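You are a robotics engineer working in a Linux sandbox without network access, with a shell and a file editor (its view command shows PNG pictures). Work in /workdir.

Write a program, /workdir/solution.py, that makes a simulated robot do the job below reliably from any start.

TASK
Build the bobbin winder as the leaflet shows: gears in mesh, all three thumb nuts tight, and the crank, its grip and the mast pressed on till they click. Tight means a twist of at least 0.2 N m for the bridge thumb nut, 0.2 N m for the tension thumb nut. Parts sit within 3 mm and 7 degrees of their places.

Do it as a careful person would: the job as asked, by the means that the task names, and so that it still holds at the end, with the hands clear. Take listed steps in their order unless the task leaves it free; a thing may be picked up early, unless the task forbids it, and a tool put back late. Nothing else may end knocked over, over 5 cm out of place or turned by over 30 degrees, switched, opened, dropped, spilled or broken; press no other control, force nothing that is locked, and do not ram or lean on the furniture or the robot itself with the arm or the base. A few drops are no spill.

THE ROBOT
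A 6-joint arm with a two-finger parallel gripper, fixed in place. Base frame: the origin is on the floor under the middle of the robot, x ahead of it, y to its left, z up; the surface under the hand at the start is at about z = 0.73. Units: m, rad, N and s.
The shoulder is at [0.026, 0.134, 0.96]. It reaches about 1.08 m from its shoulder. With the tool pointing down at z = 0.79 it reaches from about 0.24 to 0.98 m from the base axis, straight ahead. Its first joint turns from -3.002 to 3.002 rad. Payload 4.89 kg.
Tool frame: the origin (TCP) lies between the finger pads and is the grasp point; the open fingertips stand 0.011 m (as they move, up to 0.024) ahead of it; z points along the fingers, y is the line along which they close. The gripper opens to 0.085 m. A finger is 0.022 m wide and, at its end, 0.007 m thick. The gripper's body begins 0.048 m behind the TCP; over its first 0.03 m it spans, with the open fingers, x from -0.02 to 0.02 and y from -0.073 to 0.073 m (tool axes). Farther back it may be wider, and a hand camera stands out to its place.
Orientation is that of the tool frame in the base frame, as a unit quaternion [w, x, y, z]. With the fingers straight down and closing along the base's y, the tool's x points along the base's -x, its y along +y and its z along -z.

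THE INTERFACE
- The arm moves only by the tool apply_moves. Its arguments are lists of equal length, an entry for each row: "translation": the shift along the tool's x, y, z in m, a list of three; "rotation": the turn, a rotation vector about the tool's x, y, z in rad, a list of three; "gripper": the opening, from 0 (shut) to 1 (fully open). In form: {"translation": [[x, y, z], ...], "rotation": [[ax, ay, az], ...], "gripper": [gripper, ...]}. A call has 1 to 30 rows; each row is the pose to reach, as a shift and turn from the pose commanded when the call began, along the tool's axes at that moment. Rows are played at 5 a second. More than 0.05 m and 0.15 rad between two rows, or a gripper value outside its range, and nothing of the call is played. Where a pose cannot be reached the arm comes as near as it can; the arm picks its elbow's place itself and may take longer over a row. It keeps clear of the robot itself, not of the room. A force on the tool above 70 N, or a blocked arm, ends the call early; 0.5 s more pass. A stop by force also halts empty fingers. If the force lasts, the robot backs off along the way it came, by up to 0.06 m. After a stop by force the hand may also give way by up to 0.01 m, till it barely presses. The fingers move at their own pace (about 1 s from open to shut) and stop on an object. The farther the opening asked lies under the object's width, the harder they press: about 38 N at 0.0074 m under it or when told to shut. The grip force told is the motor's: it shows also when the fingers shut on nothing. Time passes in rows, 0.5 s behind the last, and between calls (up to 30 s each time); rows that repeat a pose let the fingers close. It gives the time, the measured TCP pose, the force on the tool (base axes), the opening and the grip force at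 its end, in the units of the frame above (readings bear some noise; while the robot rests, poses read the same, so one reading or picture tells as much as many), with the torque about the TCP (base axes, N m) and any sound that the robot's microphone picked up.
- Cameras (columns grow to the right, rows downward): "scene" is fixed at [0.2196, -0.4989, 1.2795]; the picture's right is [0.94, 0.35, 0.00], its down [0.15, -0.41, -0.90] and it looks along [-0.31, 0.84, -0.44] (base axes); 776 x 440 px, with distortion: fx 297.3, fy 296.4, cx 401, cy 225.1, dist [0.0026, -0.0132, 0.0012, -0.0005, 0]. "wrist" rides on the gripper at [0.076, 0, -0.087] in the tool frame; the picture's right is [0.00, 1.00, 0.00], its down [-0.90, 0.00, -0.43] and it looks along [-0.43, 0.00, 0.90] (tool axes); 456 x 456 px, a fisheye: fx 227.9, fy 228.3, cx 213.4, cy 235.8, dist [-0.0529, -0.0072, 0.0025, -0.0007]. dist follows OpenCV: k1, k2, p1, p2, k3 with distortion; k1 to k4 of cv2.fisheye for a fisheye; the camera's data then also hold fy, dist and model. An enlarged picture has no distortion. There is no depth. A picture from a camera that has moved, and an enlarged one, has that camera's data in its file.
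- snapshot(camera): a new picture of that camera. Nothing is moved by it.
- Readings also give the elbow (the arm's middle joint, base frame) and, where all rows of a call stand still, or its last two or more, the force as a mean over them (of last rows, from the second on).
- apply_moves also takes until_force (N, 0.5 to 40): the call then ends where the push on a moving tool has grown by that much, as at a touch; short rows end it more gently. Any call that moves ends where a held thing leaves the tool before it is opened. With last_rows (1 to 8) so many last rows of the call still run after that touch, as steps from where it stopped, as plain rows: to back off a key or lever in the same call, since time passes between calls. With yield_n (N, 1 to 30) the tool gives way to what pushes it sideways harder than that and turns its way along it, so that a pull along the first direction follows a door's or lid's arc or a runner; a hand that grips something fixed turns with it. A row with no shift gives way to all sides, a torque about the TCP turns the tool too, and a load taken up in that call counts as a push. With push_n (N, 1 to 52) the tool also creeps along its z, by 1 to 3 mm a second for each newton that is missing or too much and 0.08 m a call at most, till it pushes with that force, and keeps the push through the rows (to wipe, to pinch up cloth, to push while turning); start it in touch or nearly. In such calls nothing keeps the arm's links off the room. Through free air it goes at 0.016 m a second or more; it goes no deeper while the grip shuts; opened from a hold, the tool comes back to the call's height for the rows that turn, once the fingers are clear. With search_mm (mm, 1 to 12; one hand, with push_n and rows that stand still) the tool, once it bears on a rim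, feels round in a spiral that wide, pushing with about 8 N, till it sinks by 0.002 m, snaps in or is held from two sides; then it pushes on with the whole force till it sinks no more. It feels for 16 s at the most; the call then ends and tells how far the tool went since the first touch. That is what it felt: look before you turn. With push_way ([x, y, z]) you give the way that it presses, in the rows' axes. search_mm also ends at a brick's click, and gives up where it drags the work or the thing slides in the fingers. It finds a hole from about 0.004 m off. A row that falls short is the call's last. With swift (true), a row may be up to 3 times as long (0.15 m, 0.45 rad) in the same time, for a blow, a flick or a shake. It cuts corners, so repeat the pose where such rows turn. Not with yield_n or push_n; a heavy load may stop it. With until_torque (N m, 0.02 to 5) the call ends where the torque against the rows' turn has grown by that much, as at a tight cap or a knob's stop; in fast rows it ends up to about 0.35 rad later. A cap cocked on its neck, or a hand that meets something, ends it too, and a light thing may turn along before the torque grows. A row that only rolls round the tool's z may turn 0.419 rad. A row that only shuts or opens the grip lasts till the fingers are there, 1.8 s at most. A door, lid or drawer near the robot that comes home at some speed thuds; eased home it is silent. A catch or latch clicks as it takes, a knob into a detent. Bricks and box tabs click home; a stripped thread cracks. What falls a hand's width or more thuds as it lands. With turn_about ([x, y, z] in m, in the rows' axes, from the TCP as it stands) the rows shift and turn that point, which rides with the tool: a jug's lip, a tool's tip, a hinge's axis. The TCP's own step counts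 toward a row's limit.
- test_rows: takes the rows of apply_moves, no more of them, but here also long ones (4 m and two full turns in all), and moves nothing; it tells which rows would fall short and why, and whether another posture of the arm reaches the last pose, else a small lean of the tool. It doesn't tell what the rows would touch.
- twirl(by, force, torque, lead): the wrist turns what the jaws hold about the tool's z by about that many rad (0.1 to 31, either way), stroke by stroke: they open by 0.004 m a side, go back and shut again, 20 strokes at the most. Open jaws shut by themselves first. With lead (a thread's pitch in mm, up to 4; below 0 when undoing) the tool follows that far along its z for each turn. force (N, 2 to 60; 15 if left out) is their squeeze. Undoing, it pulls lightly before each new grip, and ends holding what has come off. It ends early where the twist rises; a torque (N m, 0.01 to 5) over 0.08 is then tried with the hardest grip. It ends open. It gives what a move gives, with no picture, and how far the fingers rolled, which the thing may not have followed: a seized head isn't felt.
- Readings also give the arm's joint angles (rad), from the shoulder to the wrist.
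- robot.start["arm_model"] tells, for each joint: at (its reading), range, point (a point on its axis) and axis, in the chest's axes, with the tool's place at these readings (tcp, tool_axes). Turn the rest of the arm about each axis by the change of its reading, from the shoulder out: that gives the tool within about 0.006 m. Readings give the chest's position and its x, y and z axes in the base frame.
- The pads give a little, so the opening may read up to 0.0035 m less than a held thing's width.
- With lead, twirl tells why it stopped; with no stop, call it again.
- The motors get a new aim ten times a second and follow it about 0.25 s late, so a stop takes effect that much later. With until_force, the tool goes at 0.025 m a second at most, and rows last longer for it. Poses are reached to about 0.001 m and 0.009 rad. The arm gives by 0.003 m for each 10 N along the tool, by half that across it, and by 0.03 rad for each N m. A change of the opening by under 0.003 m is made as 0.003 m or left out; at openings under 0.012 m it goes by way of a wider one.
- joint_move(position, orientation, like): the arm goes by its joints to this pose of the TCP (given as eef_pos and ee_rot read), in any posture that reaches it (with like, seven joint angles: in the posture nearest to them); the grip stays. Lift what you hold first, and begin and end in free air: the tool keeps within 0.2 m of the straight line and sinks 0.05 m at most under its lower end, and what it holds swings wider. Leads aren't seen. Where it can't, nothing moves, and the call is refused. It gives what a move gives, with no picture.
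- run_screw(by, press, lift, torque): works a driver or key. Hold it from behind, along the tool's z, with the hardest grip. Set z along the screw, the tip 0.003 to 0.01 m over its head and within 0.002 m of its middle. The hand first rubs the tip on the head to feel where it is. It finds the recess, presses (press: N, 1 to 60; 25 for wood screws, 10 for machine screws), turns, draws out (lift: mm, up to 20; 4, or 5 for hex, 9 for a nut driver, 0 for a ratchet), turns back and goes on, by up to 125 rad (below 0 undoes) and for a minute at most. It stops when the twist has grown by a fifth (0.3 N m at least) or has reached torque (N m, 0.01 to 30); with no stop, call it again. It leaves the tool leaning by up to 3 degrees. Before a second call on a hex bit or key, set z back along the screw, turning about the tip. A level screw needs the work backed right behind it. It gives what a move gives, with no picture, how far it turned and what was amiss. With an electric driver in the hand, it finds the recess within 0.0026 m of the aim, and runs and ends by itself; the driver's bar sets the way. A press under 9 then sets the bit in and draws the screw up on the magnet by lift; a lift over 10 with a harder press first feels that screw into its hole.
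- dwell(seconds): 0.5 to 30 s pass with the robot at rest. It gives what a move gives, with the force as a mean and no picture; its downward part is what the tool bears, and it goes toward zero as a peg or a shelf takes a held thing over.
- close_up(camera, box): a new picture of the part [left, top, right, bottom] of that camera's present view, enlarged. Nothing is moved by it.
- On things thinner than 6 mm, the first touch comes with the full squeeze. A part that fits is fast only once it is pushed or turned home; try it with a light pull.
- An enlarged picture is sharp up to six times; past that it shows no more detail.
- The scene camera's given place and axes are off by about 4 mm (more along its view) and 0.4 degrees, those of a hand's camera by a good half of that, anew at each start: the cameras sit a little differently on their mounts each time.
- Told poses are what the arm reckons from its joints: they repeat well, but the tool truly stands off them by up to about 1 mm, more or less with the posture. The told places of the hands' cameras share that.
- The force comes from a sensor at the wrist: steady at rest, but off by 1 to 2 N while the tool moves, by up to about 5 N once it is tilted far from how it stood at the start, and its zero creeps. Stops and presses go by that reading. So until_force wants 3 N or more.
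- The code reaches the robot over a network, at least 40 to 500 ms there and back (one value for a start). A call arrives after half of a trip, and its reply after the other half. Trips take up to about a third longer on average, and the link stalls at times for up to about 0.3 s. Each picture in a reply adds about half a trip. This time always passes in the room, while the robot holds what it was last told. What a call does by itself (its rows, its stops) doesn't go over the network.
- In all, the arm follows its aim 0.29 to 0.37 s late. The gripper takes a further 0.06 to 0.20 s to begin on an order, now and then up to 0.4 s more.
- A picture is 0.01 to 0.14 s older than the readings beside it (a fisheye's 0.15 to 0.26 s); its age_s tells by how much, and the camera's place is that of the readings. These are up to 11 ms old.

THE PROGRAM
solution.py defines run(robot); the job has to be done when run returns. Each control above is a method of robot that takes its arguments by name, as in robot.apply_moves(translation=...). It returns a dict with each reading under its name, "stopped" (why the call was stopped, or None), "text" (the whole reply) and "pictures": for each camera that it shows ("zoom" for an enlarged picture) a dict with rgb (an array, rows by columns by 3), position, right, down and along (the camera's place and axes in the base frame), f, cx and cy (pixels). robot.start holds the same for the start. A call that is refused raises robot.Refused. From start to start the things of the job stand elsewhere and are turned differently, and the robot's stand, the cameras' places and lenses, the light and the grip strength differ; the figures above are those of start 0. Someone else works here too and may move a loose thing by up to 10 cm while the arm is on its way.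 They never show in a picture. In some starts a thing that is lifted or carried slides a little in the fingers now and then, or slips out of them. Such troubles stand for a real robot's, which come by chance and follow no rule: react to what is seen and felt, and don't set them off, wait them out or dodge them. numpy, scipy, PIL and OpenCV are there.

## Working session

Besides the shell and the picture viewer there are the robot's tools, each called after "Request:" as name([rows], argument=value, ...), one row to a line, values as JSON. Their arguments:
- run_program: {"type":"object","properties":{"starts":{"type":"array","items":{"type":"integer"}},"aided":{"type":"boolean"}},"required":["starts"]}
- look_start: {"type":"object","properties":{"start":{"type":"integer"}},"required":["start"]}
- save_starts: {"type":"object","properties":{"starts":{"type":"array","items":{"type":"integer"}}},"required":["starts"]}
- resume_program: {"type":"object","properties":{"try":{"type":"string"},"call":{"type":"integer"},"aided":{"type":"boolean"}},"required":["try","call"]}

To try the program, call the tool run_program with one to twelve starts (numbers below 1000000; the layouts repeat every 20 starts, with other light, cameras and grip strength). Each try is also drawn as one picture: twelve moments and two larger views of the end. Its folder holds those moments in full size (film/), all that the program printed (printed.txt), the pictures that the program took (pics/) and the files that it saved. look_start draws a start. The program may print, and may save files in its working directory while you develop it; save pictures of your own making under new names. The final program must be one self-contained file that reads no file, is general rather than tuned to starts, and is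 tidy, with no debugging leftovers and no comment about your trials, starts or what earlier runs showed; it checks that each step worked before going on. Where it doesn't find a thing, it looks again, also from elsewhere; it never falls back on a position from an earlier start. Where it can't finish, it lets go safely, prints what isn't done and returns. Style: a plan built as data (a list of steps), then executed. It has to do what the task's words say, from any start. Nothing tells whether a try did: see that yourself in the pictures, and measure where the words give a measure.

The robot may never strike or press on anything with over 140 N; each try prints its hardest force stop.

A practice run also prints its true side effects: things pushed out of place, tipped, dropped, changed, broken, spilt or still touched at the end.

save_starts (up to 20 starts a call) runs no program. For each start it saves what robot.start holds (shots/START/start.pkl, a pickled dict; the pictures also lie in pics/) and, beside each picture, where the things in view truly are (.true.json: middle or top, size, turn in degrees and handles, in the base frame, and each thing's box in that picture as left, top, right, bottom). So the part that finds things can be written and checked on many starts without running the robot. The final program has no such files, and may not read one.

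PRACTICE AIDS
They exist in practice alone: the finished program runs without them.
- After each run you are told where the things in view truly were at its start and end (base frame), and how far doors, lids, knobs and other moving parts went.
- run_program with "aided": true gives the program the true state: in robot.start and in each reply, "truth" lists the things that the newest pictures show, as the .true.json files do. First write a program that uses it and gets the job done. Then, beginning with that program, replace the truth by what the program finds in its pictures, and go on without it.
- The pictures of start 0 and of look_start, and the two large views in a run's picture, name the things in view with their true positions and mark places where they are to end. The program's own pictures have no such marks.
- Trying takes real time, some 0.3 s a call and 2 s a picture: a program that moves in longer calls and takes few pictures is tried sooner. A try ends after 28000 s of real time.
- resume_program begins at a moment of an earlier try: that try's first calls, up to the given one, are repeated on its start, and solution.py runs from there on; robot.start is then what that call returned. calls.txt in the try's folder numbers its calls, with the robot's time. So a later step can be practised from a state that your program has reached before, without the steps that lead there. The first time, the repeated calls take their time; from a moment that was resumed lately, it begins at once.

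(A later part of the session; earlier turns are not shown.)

```bash
cd /workdir && cat dev/parts.py dev/find.py
```

```text
# ----------------------------------------------------------------------------- the kit

BENCH_Z, TRAY_Z, RIM_Z, PLATE_Z = 0.730, 0.737, 0.741, 0.746

BLUE = Colour((195, 240), (0.18, 1), (0.2, 1))
RED = Colour((-40, 14), (0.1, 1), (0.1, 1))
PAPER = Colour(saturation=(0, 0.13), brightness=(0.55, 1))
TRAY_RGB = (94, 120, 163)
PALE = Colour(saturation=(0, 0.22), brightness=(0.35, 1))
STEEL = Colour(saturation=(0, 0.28))
IVORY = Colour(saturation=(0, 0.27), brightness=(0.55, 1))
BLACK = Colour(saturation=(0, 0.42), brightness=(0, 0.52))
GREEN = Colour((105, 146), (0.22, 1))
BRASS = Colour((28, 80), (0.42, 1))
GLARE = Colour(saturation=(0, 0.45), brightness=(0.66, 1))
YELLOW = Colour((40, 64), (0.36, 1), (0.45, 1))
ORANGE = Colour((5, 32), (0.62, 1), (0.4, 1))
BROWN = Colour((-10, 33), (0.12, 0.8), (0.1, 0.6))


@dataclass(frozen=True, eq=False)
class Kind:
    """What a part looks like and how it is held; its frame stands in the middle of its foot (mm)."""
    name: str
    shape: Shape
    colour: Colour
    skin: list          # lines on its surface that show the colour
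    blot: tuple         # the patch of colour seen from above: x and z of its middle, half length, half width
    size: tuple         # half length, half width and height
    hold: tuple         # x and z of the grasp, how far the fingertips pass it, and the width there
    period: float = 0   # the turn after which it looks the same; 0 if it is round
    raised: float = 0   # how far its rests lift it off a tray's floor


def thumb_nut(name, colour):
    shape = Shape([circle(13, 4), circle(12.7, 14), circle(3.15, 14), circle(3.15, 0)], turned((13, 4), (13, 13.5)),
                  turned((7, 0), (7, 5)) + turned((12.7, 13), (12.7, 14)))
    return Kind(name, shape, colour, [circle(8, 14), circle(13, 9)], (0, 14, 13, 13), (13, 13, 14), (0, 10, 4, 26))


SQUARE = Shape(rectangle(-5.25, 5.25, 5.25, 50, 0.7)
               + [segment((x, y, 40), (x, y, 50)) for x in (-5.25, 5.25) for y in (-5.25, 5.25)],
               drums=turned((9.2, 28), (9.2, 40)), blocks=[((-5.25, -5.25, 40), (5.25, 5.25, 50))])
LARGE_GEAR = Kind(
    'large gear',
    Shape(teeth(36, 10) + [circle(10.3, 10), circle(9.2, 40)], turned((10.3, 10), (10.3, 27), (9.2, 28.5), (9.2, 40)),
          turned((38, 0), (38, 10)) + turned((6.5, 40), (6.5, 50))),
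    IVORY, [circle(25, 10)], (0, 10, 36, 36), (38, 38, 50), (0, 20, 7, 20.6), np.pi / 18)
MIDDLE_GEAR = Kind(
    'middle gear',
    Shape(teeth(18, 10) + [circle(6.6, 22), circle(3.2, 22)], turned((7.5, 10), (7.5, 20.7)),
          turned((20, 0), (20, 10)) + turned((7.5, 20.7), (6.6, 22))),
    GREEN, [circle(12, 10), circle(5, 22)], (0, 10, 17, 17), (20, 20, 22), (0, 16.5, 4, 15), np.pi / 9)
SPINDLE_GEAR = Kind(
    'spindle gear',
    Shape(teeth(12, 10) + [circle(5.7, 21.5), circle(1.9, 37)],
          turned((7, 10), (7, 17)) + turned((2.7, 21.5), (2.7, 36)),
          turned((14, 0), (14, 10)) + turned((7, 17), (5.7, 19), (5.7, 21.5))),
    BRASS, [circle(8.3, 10), circle(7, 14)], (0, 10, 11, 11), (14, 14, 37), (0, 14.5, 3, 14), np.pi / 6)
SPACER = Kind(
    'spacer', Shape([circle(7.6, 14), circle(3.5, 14), circle(3.5, 0)], drums=turned((8, 0), (8, 13.5), (7.6, 14))),
    PALE, [circle(5.5, 14)], (0, 14, 8, 8), (8, 8, 14), (0, 9, 5, 16))
BRIDGE_HOLES = ((-87, 3.5), (-53, 8), (-23, 8), (31, 11.1), (87, 3.5))
BRIDGE = Kind(
    'bridge',
    Shape(rectangle(-99, 99, 17, 6, 4) + [circle(r, 6, (x, 0)) for x, r in BRIDGE_HOLES],
          blocks=[((-99, -17, 0), (99, 17, 6))]),
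    PALE, rectangle(-95, 95, 14, 6, 6), (0, 6, 99, 17), (99, 17, 6), (0, 3, 4, 34), 2 * np.pi, 8)
BLACK_NUT = thumb_nut('black thumb nut', BLACK)
BRASS_NUT = thumb_nut('brass thumb nut', Either(BRASS, GLARE))
THROW = 38
CRANK = Kind(
    'crank',
    Shape(rectangle(-11.5, 47, 11.5, 15) + rectangle(-11.5, 47, 11.5, 0, 3) + [circle(2.4, 27, (THROW, 0), 40)],
          turned((3.4, 15), (3.4, 26), centre=(THROW, 0)), blocks=[((-11.5, -11.5, 0), (47, 11.5, 15))]),
    BLACK, rectangle(-8, 28, 7, 15, 3), (17.75, 15, 29, 11.5), (29.25, 11.5, 27), (4, 9, 5, 23), 2 * np.pi)
GRIP = Kind(
    'crank grip',
    Shape([circle(8.8, 0), circle(6.7, 27.7), circle(3.7, 0)], turned((8.8, 0), (11, 16), (10.3, 23.7), (6.7, 27.7))),
    BROWN, [circle(9.7, 6), circle(11, 16), circle(8.6, 25.7), circle(4, 27.7)],
    (0, 16, 11, 11), (11, 11, 28), (0, 17, 6, 22))
FELT = Kind(
    'felt', Shape([circle(13, 0.6), circle(12.9, 3.8), circle(3.5, 4, count=12)], drums=turned((13, 0), (13, 4))),
    GREEN, [circle(8, 4)], (0, 4, 13, 13), (13, 13, 4), (0, 2.5, 3, 26), raised=8)
DISC = Kind(
    'tension disc',
    Shape([circle(14, 3.6), circle(3.5, 2, count=12)], drums=turned((14, 0), (14, 2))),
    STEEL, [circle(9, 3)], (0, 4, 14, 14), (14, 14, 4), (0, 2.5, 3, 28), raised=8)
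SPRING = Kind(
    'spring', Shape([circle(6.8, 14.3), circle(5.7, 15), circle(3.5, 15), circle(6.8, 1), circle(3.5, 0)],
                    turned((6.7, 0), (6.7, 14.3))),
    STEEL, [circle(4.6, 15), circle(6.3, 14.8)], (0, 12, 7, 7), (7, 7, 15), (0, 9, 5, 13.6))
HOLDER = Kind(
    'cone holder',
    Shape([circle(27, 0), circle(27, 4), circle(16, 4), circle(12, 32), circle(4.4, 32)],
          turned((27, 0), (27, 4), (16, 4), (12, 32))),
    YELLOW, [circle(22, 4), circle(8, 32)], (0, 4, 27, 27), (27, 27, 32), (0, 22, 6, 28))
CONE = Kind(
    'thread cone',
    Shape([circle(23.9, 5), circle(17.2, 71.5), circle(11.3, 78), circle(6.4, 78)],
          turned((23, 0), (23.9, 5), (17.2, 71.5), (11.4, 71.5), (11.4, 78))),
    ORANGE, [circle(14.5, 71.5), circle(19.4, 50), circle(21.9, 25)], (0, 45, 21, 21), (24, 24, 78), (0, 58, 8, 39))
BOBBIN = Kind(
    'bobbin', Shape([circle(10.3, 11.5), circle(3.1, 11.5), circle(10.3, 0.5), circle(3.1, 0)],
                    drums=turned((10.3, 0), (10.3, 1), (4, 1), (4, 10.5), (10.3, 10.5), (10.3, 11.5))),
    PALE, [circle(7, 11.5)], (0, 11.5, 10, 10), (10.3, 10.3, 11.5), (0, 6, 4.5, 20.5))
MAST = Kind(
    'thread mast',
    Shape([circle(8.3, 0), circle(6, 122), circle(6, 111)],
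          turned((8.3, 0), (8.3, 26)) + turned((2, 28), (2, 111)),
          turned((8.3, 26), (2, 28)) + turned((6, 111), (6, 113), (3.5, 116.5), (6, 120), (6, 122))),
    PALE, [circle(3, 122)], (0, 120, 6, 6), (8.3, 8.3, 122), (0, 116.5, 8, 12))

POSTS = {  # x, y, height, radius and the radius of the flat tip
    'right stud': (126, 0, 37, 3, 2), 'large': (70, 0, 26, 3, 1.8), 'middle': (16, 0, 20, 3, 1.8),
    'spindle': (-14, 0, 17, 3, 1.8), 'left stud': (-48, 0, 37, 3, 2), 'mast': (-54, 50, 16, 3.4, 2.3),
    'cone': (-114, 32, 28, 4.1, 2.9), 'tension': (-102, -40, 54, 3, 2)}
POST_BODIES = ([(x, y, radius, 0, radius, height - 0.5) for x, y, height, radius, _ in POSTS.values()]
               + turned((10, 0), (10, 10), centre=POSTS['tension'][:2]))
POST_MARKS = ([circle(tip, height, (x, y), 36) for x, y, height, _, tip in POSTS.values()]
              + [circle(7.7, 0.5, POSTS[name][:2]) for name in ('large', 'middle', 'spindle')])
POST_SET = Shape(POST_MARKS, drums=[(*body[:5], body[5] - 0.8) for body in POST_BODIES])
BASE = Shape(rectangle(-150.5, 150, 67.4, -1, 3) + POST_MARKS, drums=POST_BODIES,
             blocks=[((-150, -67, -16), (150, 67, -1))])


# ----------------------------------------------------------------------------- finding parts

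@dataclass(eq=False)
class Part:
    kind: Kind
    pose: Pose
    score: float = 0.0

    @property
    def middle(self):
        return self.pose.at([self.kind.blot[0] * MM, 0, self.kind.size[2] * MM / 2])

    @property
    def radius(self):
        half_length, half_width, height = self.kind.size
        return MM * np.hypot(np.hypot(half_length, half_width * (half_length != half_width)), height / 2)

    @property
    def body(self):
        return self.kind.shape, self.pose

    def covers(self, other, eye):
        """Whether an eye sees the other part's patch of colour in line with this part."""
        spot = other.pose.at([other.kind.blot[0] * MM, 0, other.kind.blot[1] * MM])
        line = spot + np.outer(np.arange(-0.13, 0.13, 0.002), unit(eye - spot))
        return self.kind.shape.distance(self.pose.local(line)).min() < 2 * MM


def patches(mask, least=50):
    """The outlines of a mask's patches, the largest first."""
    outlines = cv2.findContours(mask.astype(np.uint8), cv2.RETR_EXTERNAL, cv2.CHAIN_APPROX_NONE)[0]
    return sorted((o for o in outlines if cv2.contourArea(o) >= least), key=cv2.contourArea, reverse=True)


def opened(mask, size):
    return cv2.morphologyEx(mask.astype(np.uint8), cv2.MORPH_OPEN, np.ones((size, size), np.uint8))


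def box_round(top, outline, z):
    """The smallest level rectangle round an outline: its frame, x along it, and its half sizes."""
    a, b, c, _ = top.place(cv2.boxPoints(cv2.minAreaRect(outline)), z)
    long, short = sorted((b - a, c - b), key=np.linalg.norm, reverse=True)
    return upright((a + c) / 2, bearing(long)), np.linalg.norm([long, short], axis=1) / 2


def blots(top, mask, half_length, half_width, z, count):
    """Where a mask has patches of this size (m): pixel, yaw and how clearly, the clearest first."""
    scale = top.lens['f'] / (top.pose.p[2] - z)
    shrink = max(1.0, scale * half_width / 6)
    small = cv2.resize(mask.astype(np.float32), None, fx=1 / shrink, fy=1 / shrink, interpolation=cv2.INTER_AREA)
    band = max(4 * MM, 0.4 * half_width)
    reach = int((np.hypot(half_length, half_width) + band) * scale / shrink) + 1
    x, y = np.meshgrid(*[np.arange(-reach, reach + 1) * shrink / scale] * 2)
    angles = [0.0] if half_length == half_width else np.arange(0, np.pi, 4 * MM / half_length)
    responses = []
    for a in angles:
        outside = np.hypot(x, y) - half_width if len(angles) == 1 else np.maximum(
            np.abs(x * np.cos(a) + y * np.sin(a)) - half_length, np.abs(y * np.cos(a) - x * np.sin(a)) - half_width)
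        inner, outer = outside <= 0, (outside > 0) & (outside <= band)
        responses.append(cv2.filter2D(small, -1, inner / inner.sum() - outer / outer.sum()))
    best, which, found = np.max(responses, 0), np.argmax(responses, 0), []
    while len(found) < count and best.max() > 0.12:
        row, column = np.unravel_index(best.argmax(), best.shape)
        found.append(((np.array([column, row]) + 0.5) * shrink - 0.5, top.pose.yaw - angles[which[row, column]],
                      float(best[row, column])))
        cv2.circle(best, (int(column), int(row)), int((half_width + band) * scale / shrink), 0.0, -1)
    return found


def side_rests(kind):
    """The ways in which a turned part lies on its side: axes, and its frame's height over the floor."""
    r0, z0, r1, z1 = kind.shape.solids[:, 2:].T
    corners = np.c_[np.r_[r0, r1, -r0, -r1], np.r_[z0, z1, z0, z1]]
    hull = cv2.convexHull(corners.astype(np.float32))[:, 0].astype(float)
    for a, b in zip(hull, np.roll(hull, -1, 0)):
        normal = unit([b[1] - a[1], 0, a[0] - b[0]])
        if normal[0] > 0.3 and abs(b[1] - a[1]) > max(5, 0.25 * kind.size[2]) * MM:
            yield swing(normal, -EZ), normal[0] * a[0] + normal[2] * a[1]


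def attitudes(kind, yaw, toppled):
    """The ways in which a part may stand, or else lean or lie: axes, and its frame's height over the floor."""
    if kind.period > np.pi:
        return [(turn(EZ * (yaw + a)), 0.0) for a in (0, np.pi)] * (not toppled)
    if not toppled:
        return [(turn(EZ * a), 0.0) for a in np.arange(4 if kind.period else 1) * kind.period / 4]
    leaning = [(turn(heading(a) * 0.45), 0.3 * kind.size[0] * MM) for a in np.arange(8) * np.pi / 4]
    steps = int(np.clip(kind.size[2], 24, 72))
    return leaning + [(turn(EZ * a) @ axes, lift) for axes, lift in side_rests(kind)
                      for a in np.arange(steps) * 2 * np.pi / steps]


def likeness(kind, pose, views, screens=()):
    """How well the pictures bear out a part at this pose, by its edges and its colour: 0 to 1."""
    points, hits = np.vstack([line[0] for line in kind.skin]), []
    for view in views:
        world = pose.at(points[~kind.shape.hides(points, pose.local(view.pose.p))])
        for shape, where in screens:
            world = world[~shape.hides(where.local(world), where.local(view.pose.p))]
        world = world[view.margin(view.pixels(world)) > 0]
        hits += list(kind.colour.mask(view.colours(world))) if len(world) else []
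    share = np.mean(hits) if hits else 0.5
    return support(kind.shape, pose, views, screens) * min(1.0, 0.25 + share)


def sightings(kind, top, floor, toppled=False, count=5, screens=()):
    """Where a top view may show a part of this kind; floor gives the height under a point, or None."""
    x, z, half_length, half_width = np.array(kind.blot) * MM
    z = min(z, half_width) if toppled else z
    found = []
    mask = kind.colour.mask(top.image) & top.standing_out(max(0.055, 5 * half_width))
    for pixel, yaw, clarity in blots(top, mask, half_length, half_width, TRAY_Z + z, 4 * count):
        spot = top.place(pixel, TRAY_Z + z)
        level = floor(spot)
        if level is None or any(s.hides(where.local([spot]), where.local(top.pose.p))[0] for s, where in screens):
            continue
        level += kind.raised * MM * (level == TRAY_Z and not toppled)
        tries = []
        for axes, lift in attitudes(kind, yaw, toppled):
            offset = axes @ (x, 0, kind.blot[1] * MM)
            pose = Pose(top.place(pixel, level + lift + offset[2]) - offset, axes)
            tries.append(slide_search(kind.shape, pose, top, (EX, EY), 5 * MM + 0.3 * half_width))
        fits = []
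        for _, pose in sorted(tries, key=lambda t: -t[0])[:3 if toppled else 2]:
            lean = 0.1 if toppled or kind is CRANK else 0.015
            pose = refine(kind.shape, pose, [top], np.array([0.003, 0.003, 0.001, lean, lean, 0.1]),
                          reaches=(3, 1.5, 0.8, 0.5))
            odds = min(1.0, 0.45 + clarity) * (0.85 if toppled else 1)
            fits.append(Part(kind, pose, odds * likeness(kind, pose, [top], screens)))
        found += sorted((part for part in fits if floor(part.middle)), key=lambda part: -part.score)[:1]
        if len(found) == count:
            break
    return sorted(found, key=lambda part: -part.score)
```

```bash
cd /workdir && cat dev/bench.py dev/arm.py; cat dev/build.sh; cat tmp/fd.py
```

```text
# ----------------------------------------------------------------------------- the bench

class Trouble(Exception):
    """A step did not work."""


SURE, LIKELY = 0.45, 0.15       # likeness of a part that needs no second guess, and of one worth a closer look
LEAFLET_LEAN = 0.55
BASKET_HEIGHT = 90


def white_balance(top):
    """Gains that give the trays their usual blue."""
    trays = opened(BLUE.mask(top.image), 7) > 0
    return np.array(TRAY_RGB) / np.median(top.image[trays], 0) if trays.any() else np.ones(3)


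class Tray:
    def __init__(self, top, outline):
        self.pose, self.half = box_round(top, outline, TRAY_Z)
        (x, y), rim, low, high = self.half / MM, 6, (BENCH_Z - TRAY_Z) / MM, (RIM_Z - TRAY_Z) / MM
        blocks = [((-x, -y, low), (x, y, 0))]
        for side in (-1, 1):
            (x0, x1), (y0, y1) = sorted((side * x, side * (x + rim))), sorted((side * y, side * (y + rim)))
            blocks += [((x0, -y - rim, low), (x1, y + rim, high)), ((-x, y0, low), (x, y1, high))]
        self.body = Shape(blocks=blocks), self.pose

    def holds(self, point):
        return (np.abs(self.pose.local(point)[:2]) < self.half).all()


class Bench:
    """What stands where. Its frame lies between the trays, with x towards the leaflet."""

    def __init__(self, top):
        trays = [Tray(top, outline) for outline in patches(opened(BLUE.mask(top.image), 3))[:2]]
        if len(trays) < 2 or min(tray.half.min() for tray in trays) < 0.08:
            raise Trouble('the two trays are not in sight')
        self.trays = sorted(trays, key=lambda tray: bearing(tray.pose.p))
        right, left = (tray.pose.p for tray in self.trays)
        self.frame = upright((right + left) / 2 * (1, 1, 0) + BENCH_Z * EZ, bearing(left - right) - np.pi / 2)
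        self.spread = np.linalg.norm(left - right) / 2
        self.front = self.find_front(top)
        self.base = self.find_plate(top)
        self.furniture = self.find_leaflet(top) + self.find_basket(top)
        self.loose, self.refuted, self.mounted = [], [], {}

    def zone(self, top, low, high):
        rows, columns = np.indices(top.image.shape[:2])
        places = self.frame.local(top.place(np.dstack([columns, rows]), BENCH_Z))[..., :2]
        return ((places > low) & (places < high)).all(-1)

    def find_front(self, top):
        """A frame on the bench's front edge, with x across the bench."""
        edge = Shape([segment((0, -600, 0), (0, 600, 0), 8)])
        guesses = [self.frame @ upright((-0.21, 0, 0), yaw) for yaw in np.arange(-0.08, 0.08, 0.005)]
        return max((slide_search(edge, guess, top, [guess.R[:, 0]], 0.04) for guess in guesses), key=lambda t: t[0])[1]

    def find_plate(self, top):
        """The base's rough pose; which end is which is left open."""
        mask = RED.mask(top.image) & self.zone(top, (-0.3, -self.spread), (0.3, self.spread))
        blot = blots(top, mask, 0.15, 0.068, PLATE_Z, 1)
        if not blot:
            raise Trouble('the winder base is not in sight')
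        return upright(top.place(blot[0][0], PLATE_Z), blot[0][1])

    def find_leaflet(self, top):
        mask = PAPER.mask(top.image) & self.zone(top, (0.1, -self.spread - 0.1), (0.5, self.spread))
        for outline in patches(opened(mask, 3), 1000)[:1]:
            corners = self.frame.local(top.place(cv2.convexHull(outline)[:, 0], BENCH_Z))
            sides = [(a, b) for a, b in zip(corners, np.roll(corners, 1, 0))]
            front = min((s for s in sides if abs(s[0][1] - s[1][1]) > 0.08), key=lambda s: s[0][0] + s[1][0])
            yaw = wrap(bearing(front[1] - front[0]) + np.pi / 2, np.pi)
            along = upright(front[0], yaw).local(corners)
            ends = along[along[:, 0] < 0.02, 1]
            foot = self.frame @ upright(front[0], yaw) @ Pose((0, (ends.min() + ends.max()) / 2, 0))
            width = max(200, np.ptp(ends) / 2 / MM)
            return [(Shape(blocks=[((-3, -width, -20), (100, width, 325))]),
                     foot @ Pose(R=turn(EY * LEAFLET_LEAN)))]
        return []

    def find_basket(self, top):
        beside = self.spread + 0.1
        mask = RED.mask(top.image) & ~self.zone(top, (-9, -beside), (9, beside)) & self.zone(top, (-0.2, -9), (9, 9))
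        for outline in patches(opened(mask, 5), 1000)[:1]:
            middle = self.frame.local(top.place(outline[:, 0], BENCH_Z + 0.03)) / MM
            low, high = np.percentile(middle, (3, 97), axis=0)[:, :2]
            return [(Shape(blocks=[((*(low - 20), 0), (*(high + 20), BASKET_HEIGHT))]), self.frame)]
        return []

    def floor(self, point):
        """The height of what a loose part would lie on at this point; None where none can lie."""
        x, y, _ = self.front.local(point)
        if not (0.006 < x < 0.6 and abs(y) < self.spread + 0.3):
            return None
        if any(shape.hides(where.local([point]), where.local(point + EZ))[0] for shape, where in self.furniture):
            return None
        if (np.abs(self.base.local(point)[:2]) < (0.15, 0.068)).all():
            return PLATE_Z
        return TRAY_Z if any(tray.holds(point) for tray in self.trays) else BENCH_Z

    def assembly(self):
        return [(BASE, self.base)] + [(part.kind.shape, self.base @ part.pose) for part in self.mounted.values()]

    def bodies(self, without=None):
        return (self.furniture + [tray.body for tray in self.trays] + self.assembly()
                + [part.body for part in self.loose if part is not without])

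    def take_stock(self, tops, wanted):
        """Adds the likeliest sightings of the wanted kinds (a list) to the loose parts."""
        known, seen, added = list(self.loose), [], []
        screens = self.assembly() + self.furniture + [part.body for part in known]
        kinds = list(dict.fromkeys(wanted))
        for toppled in (False, True):
            seen += [(part, top.pose.p) for kind in kinds for top in tops
                     for part in sightings(kind, top, self.floor, toppled, screens=screens)]
            left, added = list(wanted), []
            for part, eye in sorted(seen, key=lambda s: -s[0].score * s[0].radius ** 0.3):
                if (part.kind in left and part.score > LIKELY
                        and not any(part.covers(other, eye) or other.covers(part, eye) for other in known + added)
                        and not any(part.kind is other.kind and part.covers(other, eye) for other in self.refuted)):
                    left.remove(part.kind)
                    added.append(part)
            kinds = list(dict.fromkeys(left + [part.kind for part in added if part.score < SURE]))
            screens = screens + [part.body for part in added if part.kind not in kinds]
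        self.loose = known + added


# ----------------------------------------------------------------------------- the arm

STRAIGHT_DOWN = np.diag([-1.0, 1.0, -1.0])
CAMERA_MOUNT = Pose([0.076, 0, -0.0875], turn(EY * np.radians(-25.5)) @ np.array([[0, -1, 0], [1, 0, 0], [0, 0, 1.0]]))
FULL_GAP = 0.085
ROW_SHIFT, ROW_TURN, ROWS = 0.045, 0.14, 30


def hand_axes(yaw, lean=(0, 0, 0)):
    """Tool axes: fingers down and the camera behind them as seen along yaw, then leant by a turn vector."""
    return turn(np.array(lean, float)) @ turn(EZ * yaw) @ STRAIGHT_DOWN


def yaw_and_lean(axes):
    lean = swing(-EZ, axes[:, 2])
    return bearing(-(lean.T @ axes)[:, 0]), turn_vector(lean)


class Arm:
    """Moves in the base frame, and pictures from the hand camera."""

    def __init__(self, robot):
        self.robot = robot
        self.reply = robot.start
        self.lens = {k: v for k, v in robot.start['pictures']['wrist'].items() if k != 'rgb'}
        self.frame_size = np.array(robot.start['pictures']['wrist']['rgb'].shape[1::-1])
        self.mount_error = Pose()
        self.opening = min(1.0, self.gap / FULL_GAP)
        self.aim = self.pose
        joints = np.array(robot.start['arm_model']['point']) + robot.start['chest position']
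        self.pivot = joints[0]
        self.side_offset = np.linalg.norm(joints[1] - joints[0])

    @property
    def pose(self):
        w, x, y, z = self.reply['ee_rot']
        return Pose(self.reply['eef_pos'], Rotation.from_quat([x, y, z, w]).as_matrix())

    @property
    def gap(self):
        return self.reply['finger_gap']

    @property
    def force(self):
        return np.array(self.reply.get('mean force', self.reply['ft_force']), float)

    @property
    def mount(self):
        return CAMERA_MOUNT @ self.mount_error

    def azimuth(self, p):
        """The first joint's angle with the wrist over this point."""
        off = (p - self.pivot)[:2]
        return bearing(off) - np.arcsin(min(1.0, self.side_offset / np.linalg.norm(off)))

    def wrist_roll(self, pose):
        return wrap(yaw_and_lean(pose.R)[0] - self.azimuth(pose.p))

    def play(self, poses, openings=None, **options):
        """Plays rows given as poses in the base frame."""
        openings = [self.opening] * len(poses) if openings is None else openings
        for i in range(0, len(poses), ROWS):
            steps = [self.aim.inverse() @ pose for pose in poses[i:i + ROWS]]
            self.reply = self.robot.apply_moves(
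                translation=[s.p.tolist() for s in steps], rotation=[turn_vector(s.R).tolist() for s in steps],
                gripper=[float(g) for g in openings[i:i + ROWS]], **options)
            self.opening = openings[i + len(steps) - 1]
            self.aim = self.pose if self.reply['stopped'] else poses[i + len(steps) - 1]
            if self.reply['stopped']:
                break
        return self.reply['stopped']

    def path(self, start, goal, speed=1.0):
        """Eased rows from start to goal; the wrist rolls the way that its joint allows."""
        (yaw0, lean0), (_, lean1) = yaw_and_lean(start.R), yaw_and_lean(goal.R)
        roll = (self.wrist_roll(goal) - self.wrist_roll(start)) + wrap(self.azimuth(goal.p) - self.azimuth(start.p))
        length = max(np.linalg.norm(goal.p - start.p) / ROW_SHIFT,
                     (abs(roll) + np.linalg.norm(lean1 - lean0)) / ROW_TURN) / speed
        count = int(np.ceil(length + min(length * 0.6, 2.0) + 1e-6))
        pace = np.minimum(np.minimum(np.arange(count), np.arange(count)[::-1]) * 0.35 + 0.35, 1.0)
        while length / pace.sum() * pace.max() > 1.0:
            pace = np.insert(pace, len(pace) // 2, pace.max())
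        return [Pose(start.p + s * (goal.p - start.p), hand_axes(yaw0 + s * roll, lean0 + s * (lean1 - lean0)))
                for s in np.cumsum(pace) / pace.sum()]

    def move(self, *goals, speed=1.0, gap=None, rest=0, **options):
        rows, start = [], self.aim
        for goal in goals:
            rows += self.path(start, goal, speed)
            start = goal
        rows += [start] * rest
        return self.play(rows, None if gap is None else [gap / FULL_GAP] * len(rows), **options)

    def look(self, centre, radius):
        """An enlarged picture of the ball round a point."""
        camera = self.pose @ self.mount
        middle = camera.local(centre)
        across = unit(np.cross(middle, EY))
        ring = [middle + radius * (np.cos(a) * across + np.sin(a) * unit(np.cross(middle, across)))
                for a in np.arange(8) * np.pi / 4]
        pixels = to_pixels(self.lens, np.array(ring))
        low, high = np.clip(pixels.min(0), 0, self.frame_size - 20), np.clip(pixels.max(0), 20, self.frame_size)
        picture = self.robot.close_up(camera='wrist', box=[float(v) for v in (*low, *high)])['pictures']['zoom']
        return View(picture, told_pose(picture) @ self.mount_error)
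#!/bin/bash
cd /workdir/dev; cat "$@" > ../solution.py
import sys,time; sys.path.insert(0,'dev')
from stitch import load
exec(''.join(open(f'dev/{n}.py').read() for n in ('vision','parts','find','bench')))
np.set_printoptions(precision=2, suppress=True, linewidth=170)
K={'large gear':LARGE_GEAR,'gear bridge':BRIDGE,'cone holder':HOLDER,'small thread cone':CONE,'crank':CRANK,'middle gear':MIDDLE_GEAR,'spindle gear':SPINDLE_GEAR,'thread mast':MAST,'tension felt':FELT,'tension disc':DISC,'tension thumb nut':BRASS_NUT,'bridge thumb nut':BLACK_NUT,'crank grip':GRIP,'bare steel bobbin':BOBBIN,'bridge spacer':SPACER,'tension spring':SPRING}
KIT={k:2 if k in (SPACER,BLACK_NUT,DISC) else 1 for k in K.values()}
NM={v:k for k,v in K.items()}
for s in map(int,sys.argv[1:]):
    t0=time.time()
    L=load(s); pic=L[0][2]; T=TopView([View(pic,told_pose(pic))],np.array([.45,.45,.735]),0.7,0.003,-np.pi/4)
    bal=white_balance(T)
    O=TopView([View(pic,told_pose(pic),bal)],np.array([.45,.45,.735]),0.7,0.0025,-np.pi/4)
    b=Bench(O)
    tops=[]
    for i,e in enumerate((L[1],L[3])):
        vs=[View(z,told_pose(z),bal) for z in e[4]]
        tops.append(TopView(vs,vs[0].pose.p*[1,1,0]+[0,0,.745],0.23,0.0006,-np.pi/4))
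        b.trays[i]=Tray(tops[-1],patches(opened(BLUE.mask(tops[-1].image),5))[0])
    truth=[t for e in L for t in e[3]]
    tb=[t for t in truth if t['name']=='winder base'][0]
    berr=(np.linalg.norm(b.base.p[:2]-tb['centre'][:2])/MM, np.degrees(wrap(b.base.yaw-np.radians(tb['yaw']),np.pi)))
    b.base=upright([*tb['centre'][:2],PLATE_Z],np.radians(tb['yaw']))
    b.take_stock(tops,[k for k,n in KIT.items() for _ in range(n)]); line=[]
    for k,n in KIT.items():
        d=[p for p in b.loose if p.kind is k]; tr=[t for t in truth if t['name']==NM[k]]
        errs=[min([np.linalg.norm(p.middle[:2]-t['centre'][:2]) for t in tr] or [0]) for p in d]
        bad=max(errs or [1])>0.008 or len(d)<n
        sc=min([p.score for p in d] or [0])
        if bad or sc<0.42 or any(p.pose.tilt>0.1 for p in d):
            line.append(f"{k.name.replace(' thumb','')} {sc*100:.0f}"+('!!' if bad else '')+''.join(f'^{np.degrees(p.pose.tilt):.0f}' for p in d if p.pose.tilt>0.1))
    print(s,f'front {np.degrees(b.front.yaw):.1f} {b.frame.local(b.front.p)[0]:.3f};',', '.join(line),f'{time.time()-t0:.0f}s',flush=True)
    for i,T in enumerate(tops):
        im=T.image.astype('u1').copy()
        for p in b.loose:
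            for q in Trace(T,*p.body).pixels: im[int(q[1]+.5),int(q[0]+.5)]=(255,0,255)
        cv2.imwrite(f'tmp/fd_{s}_{i}.png',im[...,::-1])
    im=O.image.astype('u1').copy()
    for sh,w in b.furniture+[t.body for t in b.trays]:
        for q in O.pixels(w.at(sh.hull)):
            if O.margin(q)>0: im[int(q[1]),int(q[0])]=(255,0,255)
    cv2.imwrite(f'tmp/ov_{s}.png',im[100:430,:,::-1])
```

```bash
cd /workdir && cat dev/exp1.py dev/mock.py dev/stitch.py dev/explib.py tmp/ba.py; ls runs; ls runs/011_start0 runs/011_start0/pics | head -30; cat runs/011_start0/printed.txt | head -50
```

```text
import pickle
def run(robot):
    np.set_printoptions(precision=2, suppress=True)
    arm = Arm(robot)
    T = {t['name']: t for t in robot.start['truth']}
    b = T['winder base']; B = upright([b['centre'][0], b['centre'][1], 0.745], np.radians(b['yaw']))
    log = []
    raw = robot.close_up
    def err(tag):
        print(tag, (arm.pose.p-arm.aim.p)/MM, turn_vector(arm.pose.R@arm.aim.R.T)*1000, arm.reply['ft_force'], arm.reply['clock'], arm.reply['stopped'])
    def shots(tag, pts):
        for c, r in pts:
            cam = arm.pose @ arm.mount
            if to_pixels(arm.lens, cam.local(c))[1] < 30: continue
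            v = arm.look(c, r)
            log.append((tag, arm.reply['eef_pos'], arm.reply['ee_rot'], arm.reply['joint angles'], dict(v.lens, rgb=v.image.clip(0,255).round().astype('u1'))))
    c = B.at([0.0, 0, 0])
    az = arm.azimuth(c)
    spots = [(B.at([x, y, 0.02]), r) for x, y, r in ((0.1, 0, 0.055), (0, 0, 0.055), (-0.085, 0, 0.075))]
    for i, (dy, h, back) in enumerate([(0, 0.93, 0.0), (0, 0.88, 0.05), (1.2, 0.93, 0.03), (2.4, 0.9, 0.03), (-1.2, 0.9, 0.03), (-2.4, 0.93, 0.0)]):
        R = hand_axes(az+dy)
        goal = Pose([c[0], c[1], h], R).shifted(-R[:, 0]*back)
        arm.move(goal); err('move')
        arm.play([goal]*2); err('  rest')
        arm.reply = robot.dwell(seconds=1.0); err('  dwell')
        shots(i, spots)
    # small steps
    for d in (0.002, 0.0005, 0.0002, -0.0003):
        arm.move(arm.aim.shifted(EX*d)); err(f'step {d}')
    pickle.dump((log, robot.start['truth']), open('log.pkl', 'wb'))
# kinematic stand-in for catching plain programming errors
import pickle, json, sys, runpy, numpy as np, os
from scipy.spatial.transform import Rotation as Rot
class Robot:
    class Refused(Exception): pass
    def __init__(s, k=0):
        s.start = pickle.load(open(f'/workdir/shots/{k}/start.pkl','rb'))
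        s.start['truth'] = json.load(open(f'/workdir/shots/{k}/pics/000_scene.true.json'))['things']
        s.p = np.array(s.start['eef_pos']); s.R = np.diag([-1.,1,-1]); s.g = 0.085
    def rep(s):
        q = Rot.from_matrix(s.R).as_quat()
        return dict(s.start, eef_pos=list(s.p), ee_rot=[q[3],*q[:3]], finger_gap=s.g, pictures={})
    def apply_moves(s, translation, rotation, gripper, **k):
        assert len(translation) <= 30
        t = np.vstack([[0,0,0], translation]); assert np.linalg.norm(np.diff(t,axis=0),axis=1).max() <= 0.05
        r = Rot.from_rotvec(np.vstack([[0,0,0], rotation])); assert (r[:-1].inv()*r[1:]).magnitude().max() <= 0.42
        s.p = s.p + s.R@translation[-1]; s.R = s.R@Rot.from_rotvec(rotation[-1]).as_matrix(); s.g = gripper[-1]*0.085
        return s.rep()
    def dwell(s, **k): return s.rep()
    twirl = dwell
    def close_up(s, camera, box):
        M = s.R@np.array([[0,1,0],[-.903,0,-.431],[-.431,0,.903]]).T
        return dict(pictures=dict(zoom=dict(rgb=np.random.randint(0,255,(456,456,3)).astype('u1'), position=s.p+s.R@[.076,0,-.0875], right=M[:,0], down=M[:,1], along=M[:,2], f=300., cx=228, cy=228)))
os.chdir('/workdir/tmp')
runpy.run_path('/workdir/solution.py')['run'](Robot())
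import pickle, numpy as np, cv2, glob
eu = np.array([1,1,0])/2**.5; ev = np.array([-1,1,0])/2**.5
def load(s):
    return pickle.load(open(glob.glob(f'/workdir/runs/00[89]_start{s}/log.pkl')[0],'rb'))
def stitch(zs, u0, v0, half, res, z=0.745):
    n=int(2*half/res); g=(np.arange(n)-n/2)*res
    P=(u0-g)[:,None,None]*eu+(v0-g)[None,:,None]*ev+np.array([0,0,z])
    out=np.zeros((n,n,3)); W=np.zeros((n,n))
    for c in zs:
        d=P-c['position']; w=d@c['along']
        x=c['cx']+c['f']*(d@c['right'])/w; y=c['cy']+c['f']*(d@c['down'])/w
        h,wd=c['rgb'].shape[:2]
        m=np.clip(np.minimum(np.minimum(x,wd-1-x),np.minimum(y,h-1-y)),0,20)*c['f']**2
        out+=cv2.remap(c['rgb'],x.astype('f4'),y.astype('f4'),cv2.INTER_LINEAR)*m[...,None]; W+=m
    return (out/np.maximum(W,1e-6)[...,None]).astype('u1')
if __name__=='__main__':
    for k,name in ((1,'a'),(3,'b')):
        ims=[]
        for s in range(19):
            L=load(s); zs=L[k][4]; p=zs[0]['position']
            im=stitch(zs,p@eu,p@ev,0.21,0.001)
            cv2.putText(im,str(s),(5,25),0,0.9,(255,0,0),2); ims.append(im)
        ims.append(ims[0]*0)
        cv2.imwrite(f'/workdir/tmp/{name}.png',np.vstack([np.hstack(ims[i*5:i*5+5]) for i in range(4)])[...,::-1])
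    print([(z['f'],z['rgb'].shape) for z in zs])
import numpy as np, pickle, cv2
from scipy.spatial.transform import Rotation as Rot
from PIL import Image

def quat(R):
    q = Rot.from_matrix(R).as_quat()
    return [float(q[3]), float(q[0]), float(q[1]), float(q[2])]

def down(yaw, pitch=0.0):
    R0 = np.array([[-1, 0, 0], [0, 1, 0], [0, 0, -1.0]])
    return Rot.from_euler('z', yaw).as_matrix() @ Rot.from_euler('y', -pitch).as_matrix() @ R0

def fish(cam, pts):
    pts = np.atleast_2d(pts) - cam['position']
    x, y, z = pts @ cam['right'], pts @ cam['down'], pts @ cam['along']
    r = np.hypot(x, y); th = np.arctan2(r, z); k = cam['dist']
    td = th * (1 + k[0]*th**2 + k[1]*th**4 + k[2]*th**6 + k[3]*th**8)
    return np.c_[cam['cx'] + cam['f']*td*x/r, cam['cy'] + cam['fy']*td*y/r]

def zoom_at(robot, cam, p, half):
    u, v = fish(cam, np.array(p))[0]
    return robot.close_up(camera='wrist', box=[int(u-half), int(v-half), int(u+half), int(v+half)])
import pickle, numpy as np, cv2, sys
exec(open('dev/vision.py').read())
from scipy.optimize import least_squares
np.set_printoptions(precision=2, suppress=True, linewidth=150)
F = dict(rstud=(125.83,.71,45.26,2.1), large=(70.48,.62,34.06,1.9), middle=(16.1,.46,29.16,1.9), spindle=(-13.79,.35,25.95,1.9), lstud=(-47.75,.1,45.6,2.1),
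 mast=(-54.12,50.29,24.7,1.7), cone=(-113.8,32,36.17,2.6), tension=(-101.8,-40.2,61.76,2.1), w_large=(70.09,.54,9.5,7), w_mid=(16,.4,9.5,7), w_sp=(-13.9,.3,9.5,7), ped=(-101.8,-40.2,18.5,10))
names=list(F)
def go(run, E0):
    log, truth = pickle.load(open(f'runs/{run}/log.pkl','rb'))
    b=truth[0]; assert b['name']=='winder base'
    B = upright([*b['centre'][:2],0.745], np.radians(b['yaw']))
    views=[View(l[4], None) for l in log]
    for v,l in zip(views,log): v.image=l[4]['rgb'].astype(np.float32); v.told=told_pose(l[4])
    x=np.r_[E0, np.array([F[n] for n in names]).ravel()]
    def mount(x): return Pose(x[:3]*MM, turn(x[3:6]*1e-3))
    def shape(x,i):
        f=x[6+4*i:10+4*i]
        drums=[]
        if names[i][0]=='w' or names[i]=='ped': drums=[(f[0],f[1],3.6,f[2],3.6,f[2]+30)]
        return Shape([circle(f[3],f[2],f[:2],count=36)], drums=drums)
    if run!='011_start0':
        # rough start: fit the whole rigid shape in each view
        S=Shape([circle(f[3],f[2],f[:2],count=36) for f in F.values()])
        obs=[]
        for v in views:
            v.pose=v.told@mount(x)
            P=slide_search(S,B,v,(EX,EY),0.008); P=refine(S,P,[v],np.array([.01,.01,1e-5,1e-5,1e-5,.02]))
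            if support(S,P,[v])>0.4:
                pts=np.array([f[:3] for f in F.values()])*MM
                px=v.pixels(P.at(pts)); ok=v.margin(px)>10
                obs.append((v,pts[ok],px[ok]))
        def r0(y):
            Bq=upright(B.p+[y[6]*MM,y[7]*MM,0],B.yaw+y[8]*1e-3)
            return np.concatenate([(to_pixels(v.lens,(v.told@mount(y)).local(Bq.at(p)))-px).ravel() for v,p,px in obs]+[y[:6]*0.01])
        y=least_squares(r0,np.r_[E0,0,0,0],loss='soft_l1').x; print('rough',y)
        x[:6]=y[:6]; B=upright(B.p+[y[6]*MM,y[7]*MM,0],B.yaw+y[8]*1e-3)
    for reach in (0.8,0.6,0.5,0.4,0.4):
        T=[]
        for k,v in enumerate(views):
            v.pose=v.told@mount(x)
            for i in range(len(names)):
                t=Trace(v,shape(x,i),B)
                if len(t.local)>15 and t.scale>2500:
                    t.match(reach*MM); f=x[6+4*i:10+4*i]
                    t.dirs=(t.local/MM-f[:3])/f[3]; T.append((k,i,t))
        def res(x, sep=False):
            out=[]
            poses=[v.told@mount(x) for v in views]
            for k,i,t in T:
                f=x[6+4*i:10+4*i]
                px=to_pixels(views[k].lens, poses[k].local(B.at((f[:3]+t.dirs*f[3])*MM)))
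                out.append(((t.found-px)*t.normal).sum(1)/t.scale/MM*np.sqrt(t.strength))
            if sep: return out
            return np.concatenate(out+[[x[8+4*names.index('tension')]-61.76], (x[6:]-np.array([F[n] for n in names]).ravel())*0.01])
        s=least_squares(res,x,loss='cauchy',f_scale=0.2); x=s.x
        print(reach, x[:6], np.median(np.abs(s.fun)))
    P=x[6:].reshape(-1,4).copy()
    o=P[names.index('w_large'),:3].copy(); d=P[0,:2]-P[4,:2]; a=np.arctan2(d[1],d[0])
    P[:,:3]=(P[:,:3]-o)@turn(EZ*a)
    for n,p in zip(names,P): print(f'{n:8s}',p)
    # per-view shift
    r=res(x,True)
    for k in range(len(views)):
        A=np.vstack([t.normal*np.sqrt(t.strength)[:,None] for (kk,i,t) in T if kk==k] or [np.zeros((1,2))]); bb=np.concatenate([rr for (kk,i,t),rr in zip(T,r) if kk==k] or [np.zeros(1)])
        w=robust_weight(bb,0.6)
        print(log[k][0], np.linalg.lstsq(A*w[:,None],bb*w,rcond=None)[0], end=' ')
    print()
    Bf=upright(B.at(o*MM),B.yaw+a)
    pickle.dump((x[:6],Bf.p,Bf.yaw),open(f'tmp/cal_{run}.pkl','wb'))
go('011_start0',[-0.56,2.04,-4.84,-7.28,6.25,-0.63])
go('011_start9',[0,2.5,-5,0,0,0])
002_start1
003_start0
004_start0
005_start0
006_start0
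007_start0
007_start1
008_start0
008_start1
008_start2
008_start3
008_start4
008_start5
008_start6
008_start7
008_start8
008_start9
009_start10
009_start11
009_start12
009_start13
009_start14
009_start15
009_start16
009_start17
009_start18
009_start19
010_start0
010_start9
011_start0
011_start9
runs/011_start0:
calls.txt
film
film.png
log.pkl
pics
printed.txt
solution.py

runs/011_start0/pics:
000_scene.json
000_scene.png
000_wrist.json
000_wrist.png
004_zoom.json
004_zoom.png
005_zoom.json
005_zoom.png
007_zoom.json
007_zoom.png
011_zoom.json
011_zoom.png
012_zoom.json
012_zoom.png
014_zoom.json
014_zoom.png
019_zoom.json
019_zoom.png
020_zoom.json
020_zoom.png
move [ 0.4  0.6 -0.1] [-4.38  0.88  0.18] [0.5, -0.2, 0.0] 2.0 None
  rest [0.3 0.3 0.1] [-3.86 -1.05  0.18] [0.2, -0.3, 0.0] 3.1 None
  dwell [0.3 0.3 0. ] [-3.86 -1.05  0.18] [0.2, -0.5, 0.0] 4.8 None
move [ 0.46  0.72 -0.2 ] [-4.38  0.88  0.18] [0.1, -0.5, 0.5] 6.9 None
  rest [ 0.16  0.52 -0.1 ] [-3.86 -1.05  0.18] [-0.1, -0.2, 0.5] 8.1 None
  dwell [ 0.16  0.52 -0.1 ] [-3.86 -1.05  0.18] [0.0, -0.3, 0.3] 9.8 None
move [0.36 0.48 0.2 ] [0.   0.   3.63] [0.8, -0.5, -0.2] 13.5 None
  rest [0.56 0.38 0.1 ] [0.   0.   2.11] [0.4, -0.6, -0.3] 14.6 None
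  dwell [0.56 0.38 0.1 ] [0.   0.   2.11] [0.2, -0.4, -0.3] 16.3 None
move [ 0.43 -0.1  -0.1 ] [ 2.41  3.77 -4.9 ] [0.0, 0.0, 0.1] 19.9 None
  rest [ 0.53 -0.1  -0.1 ] [ 2.41  3.77 -6.89] [0.4, -0.1, 0.7] 21.1 None
  dwell [ 0.53 -0.1  -0.1 ] [ 2.41  3.77 -6.89] [0.3, -0.2, 0.3] 22.8 None
move [0.18 0.53 0.5 ] [3.2  3.12 1.8 ] [-0.5, 0.1, 0.2] 29.9 None
  rest [0.08 0.53 0.5 ] [3.2  3.12 3.69] [-0.1, 0.1, 0.2] 31.1 None
  dwell [0.08 0.53 0.5 ] [3.2  3.12 3.69] [-0.2, 0.3, 0.4] 32.8 None
move [-0.4  0.1  0.4] [-1.61 -1.19  0.96] [0.9, 0.0, 0.0] 36.5 None
  rest [-0.3  0.1  0.2] [-1.61 -1.19  2.57] [0.8, -0.1, -0.2] 37.6 None
  dwell [-0.3  0.1  0.3] [-1.61 -1.19  2.57] [0.8, -0.1, 0.1] 39.5 None
step 0.002 [ 0.  -0.2  0.2] [-1.61 -1.19  2.57] [0.4, -0.1, -0.2] 41.1 None
step 0.0005 [0.7 0.1 0.1] [-1.61 -1.19  2.57] [0.2, -0.1, -0.2] 42.1 None
step 0.0002 [0.5 0.1 0.2] [-1.61 -1.19  2.57] [0.1, 0.0, -0.1] 43.1 None
step -0.0003 [0.8 0.1 0.2] [-1.61 -1.19  2.57] [0.2, 0.2, -0.3] 44.1 None
```

View /workdir/start0/pics/000_scene.png

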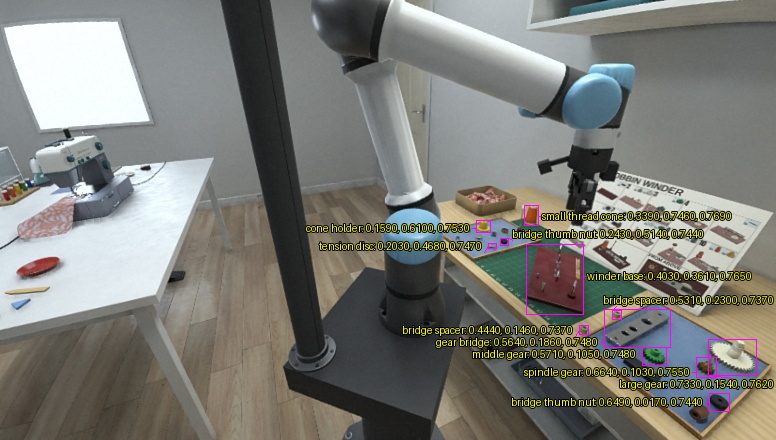

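View /workdir/tmp/ov_0.png

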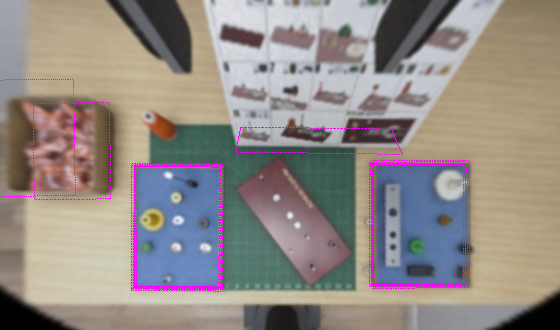

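```bash
cd /workdir && for r in 002_start1 003_start0 004_start0 005_start0; do echo $r; ls runs/$r runs/$r/pics | grep -v json | tr '\n' ' '; echo; done; cat dev/mont.py
```

```text
002_start1
runs/002_start1: pics  runs/002_start1/pics: 000_scene.png 000_wrist.png 
003_start0
runs/003_start0: calls.txt film film.png pics printed.txt solution.py  runs/003_start0/pics: 000_scene.png 000_wrist.png 002_wrist.png 003_zoom.png 004_scene.png 
004_start0
runs/004_start0: calls.txt film film.png pics printed.txt solution.py  runs/004_start0/pics: 000_scene.png 000_wrist.png 002_wrist.png 003_zoom.png 004_zoom.png 005_zoom.png 006_zoom.png 007_zoom.png 008_zoom.png 009_zoom.png 010_zoom.png 011_zoom.png 012_zoom.png 
005_start0
runs/005_start0: calls.txt film film.png pics printed.txt solution.py  runs/005_start0/pics: 000_scene.png 000_wrist.png 002_wrist.png 003_zoom.png 004_zoom.png 005_zoom.png 006_zoom.png 007_zoom.png 008_zoom.png 010_wrist.png 012_zoom.png 013_zoom.png 014_zoom.png 016_wrist.png 017_zoom.png 018_zoom.png 019_zoom.png 020_zoom.png 021_zoom.png 022_zoom.png 
import sys,cv2,numpy as np
n=int(sys.argv[1]); ims=[cv2.imread(f) for f in sys.argv[2:]]
h,w=ims[0].shape[:2]; ims=[cv2.resize(i,(w,h)) for i in ims]
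while len(ims)%n: ims.append(ims[0]*0)
m=np.vstack([np.hstack(ims[i:i+n]) for i in range(0,len(ims),n)])
f=min(1,1700/m.shape[1],1500/m.shape[0]); cv2.imwrite('/workdir/tmp/a.png',cv2.resize(m,None,fx=f,fy=f,interpolation=cv2.INTER_AREA))
```

```bash
cd /workdir && python3 dev/mont.py 4 runs/004_start0/pics/00[3-9]_zoom.png runs/004_start0/pics/01[0-2]_zoom.png
```

```text
(no output)
```

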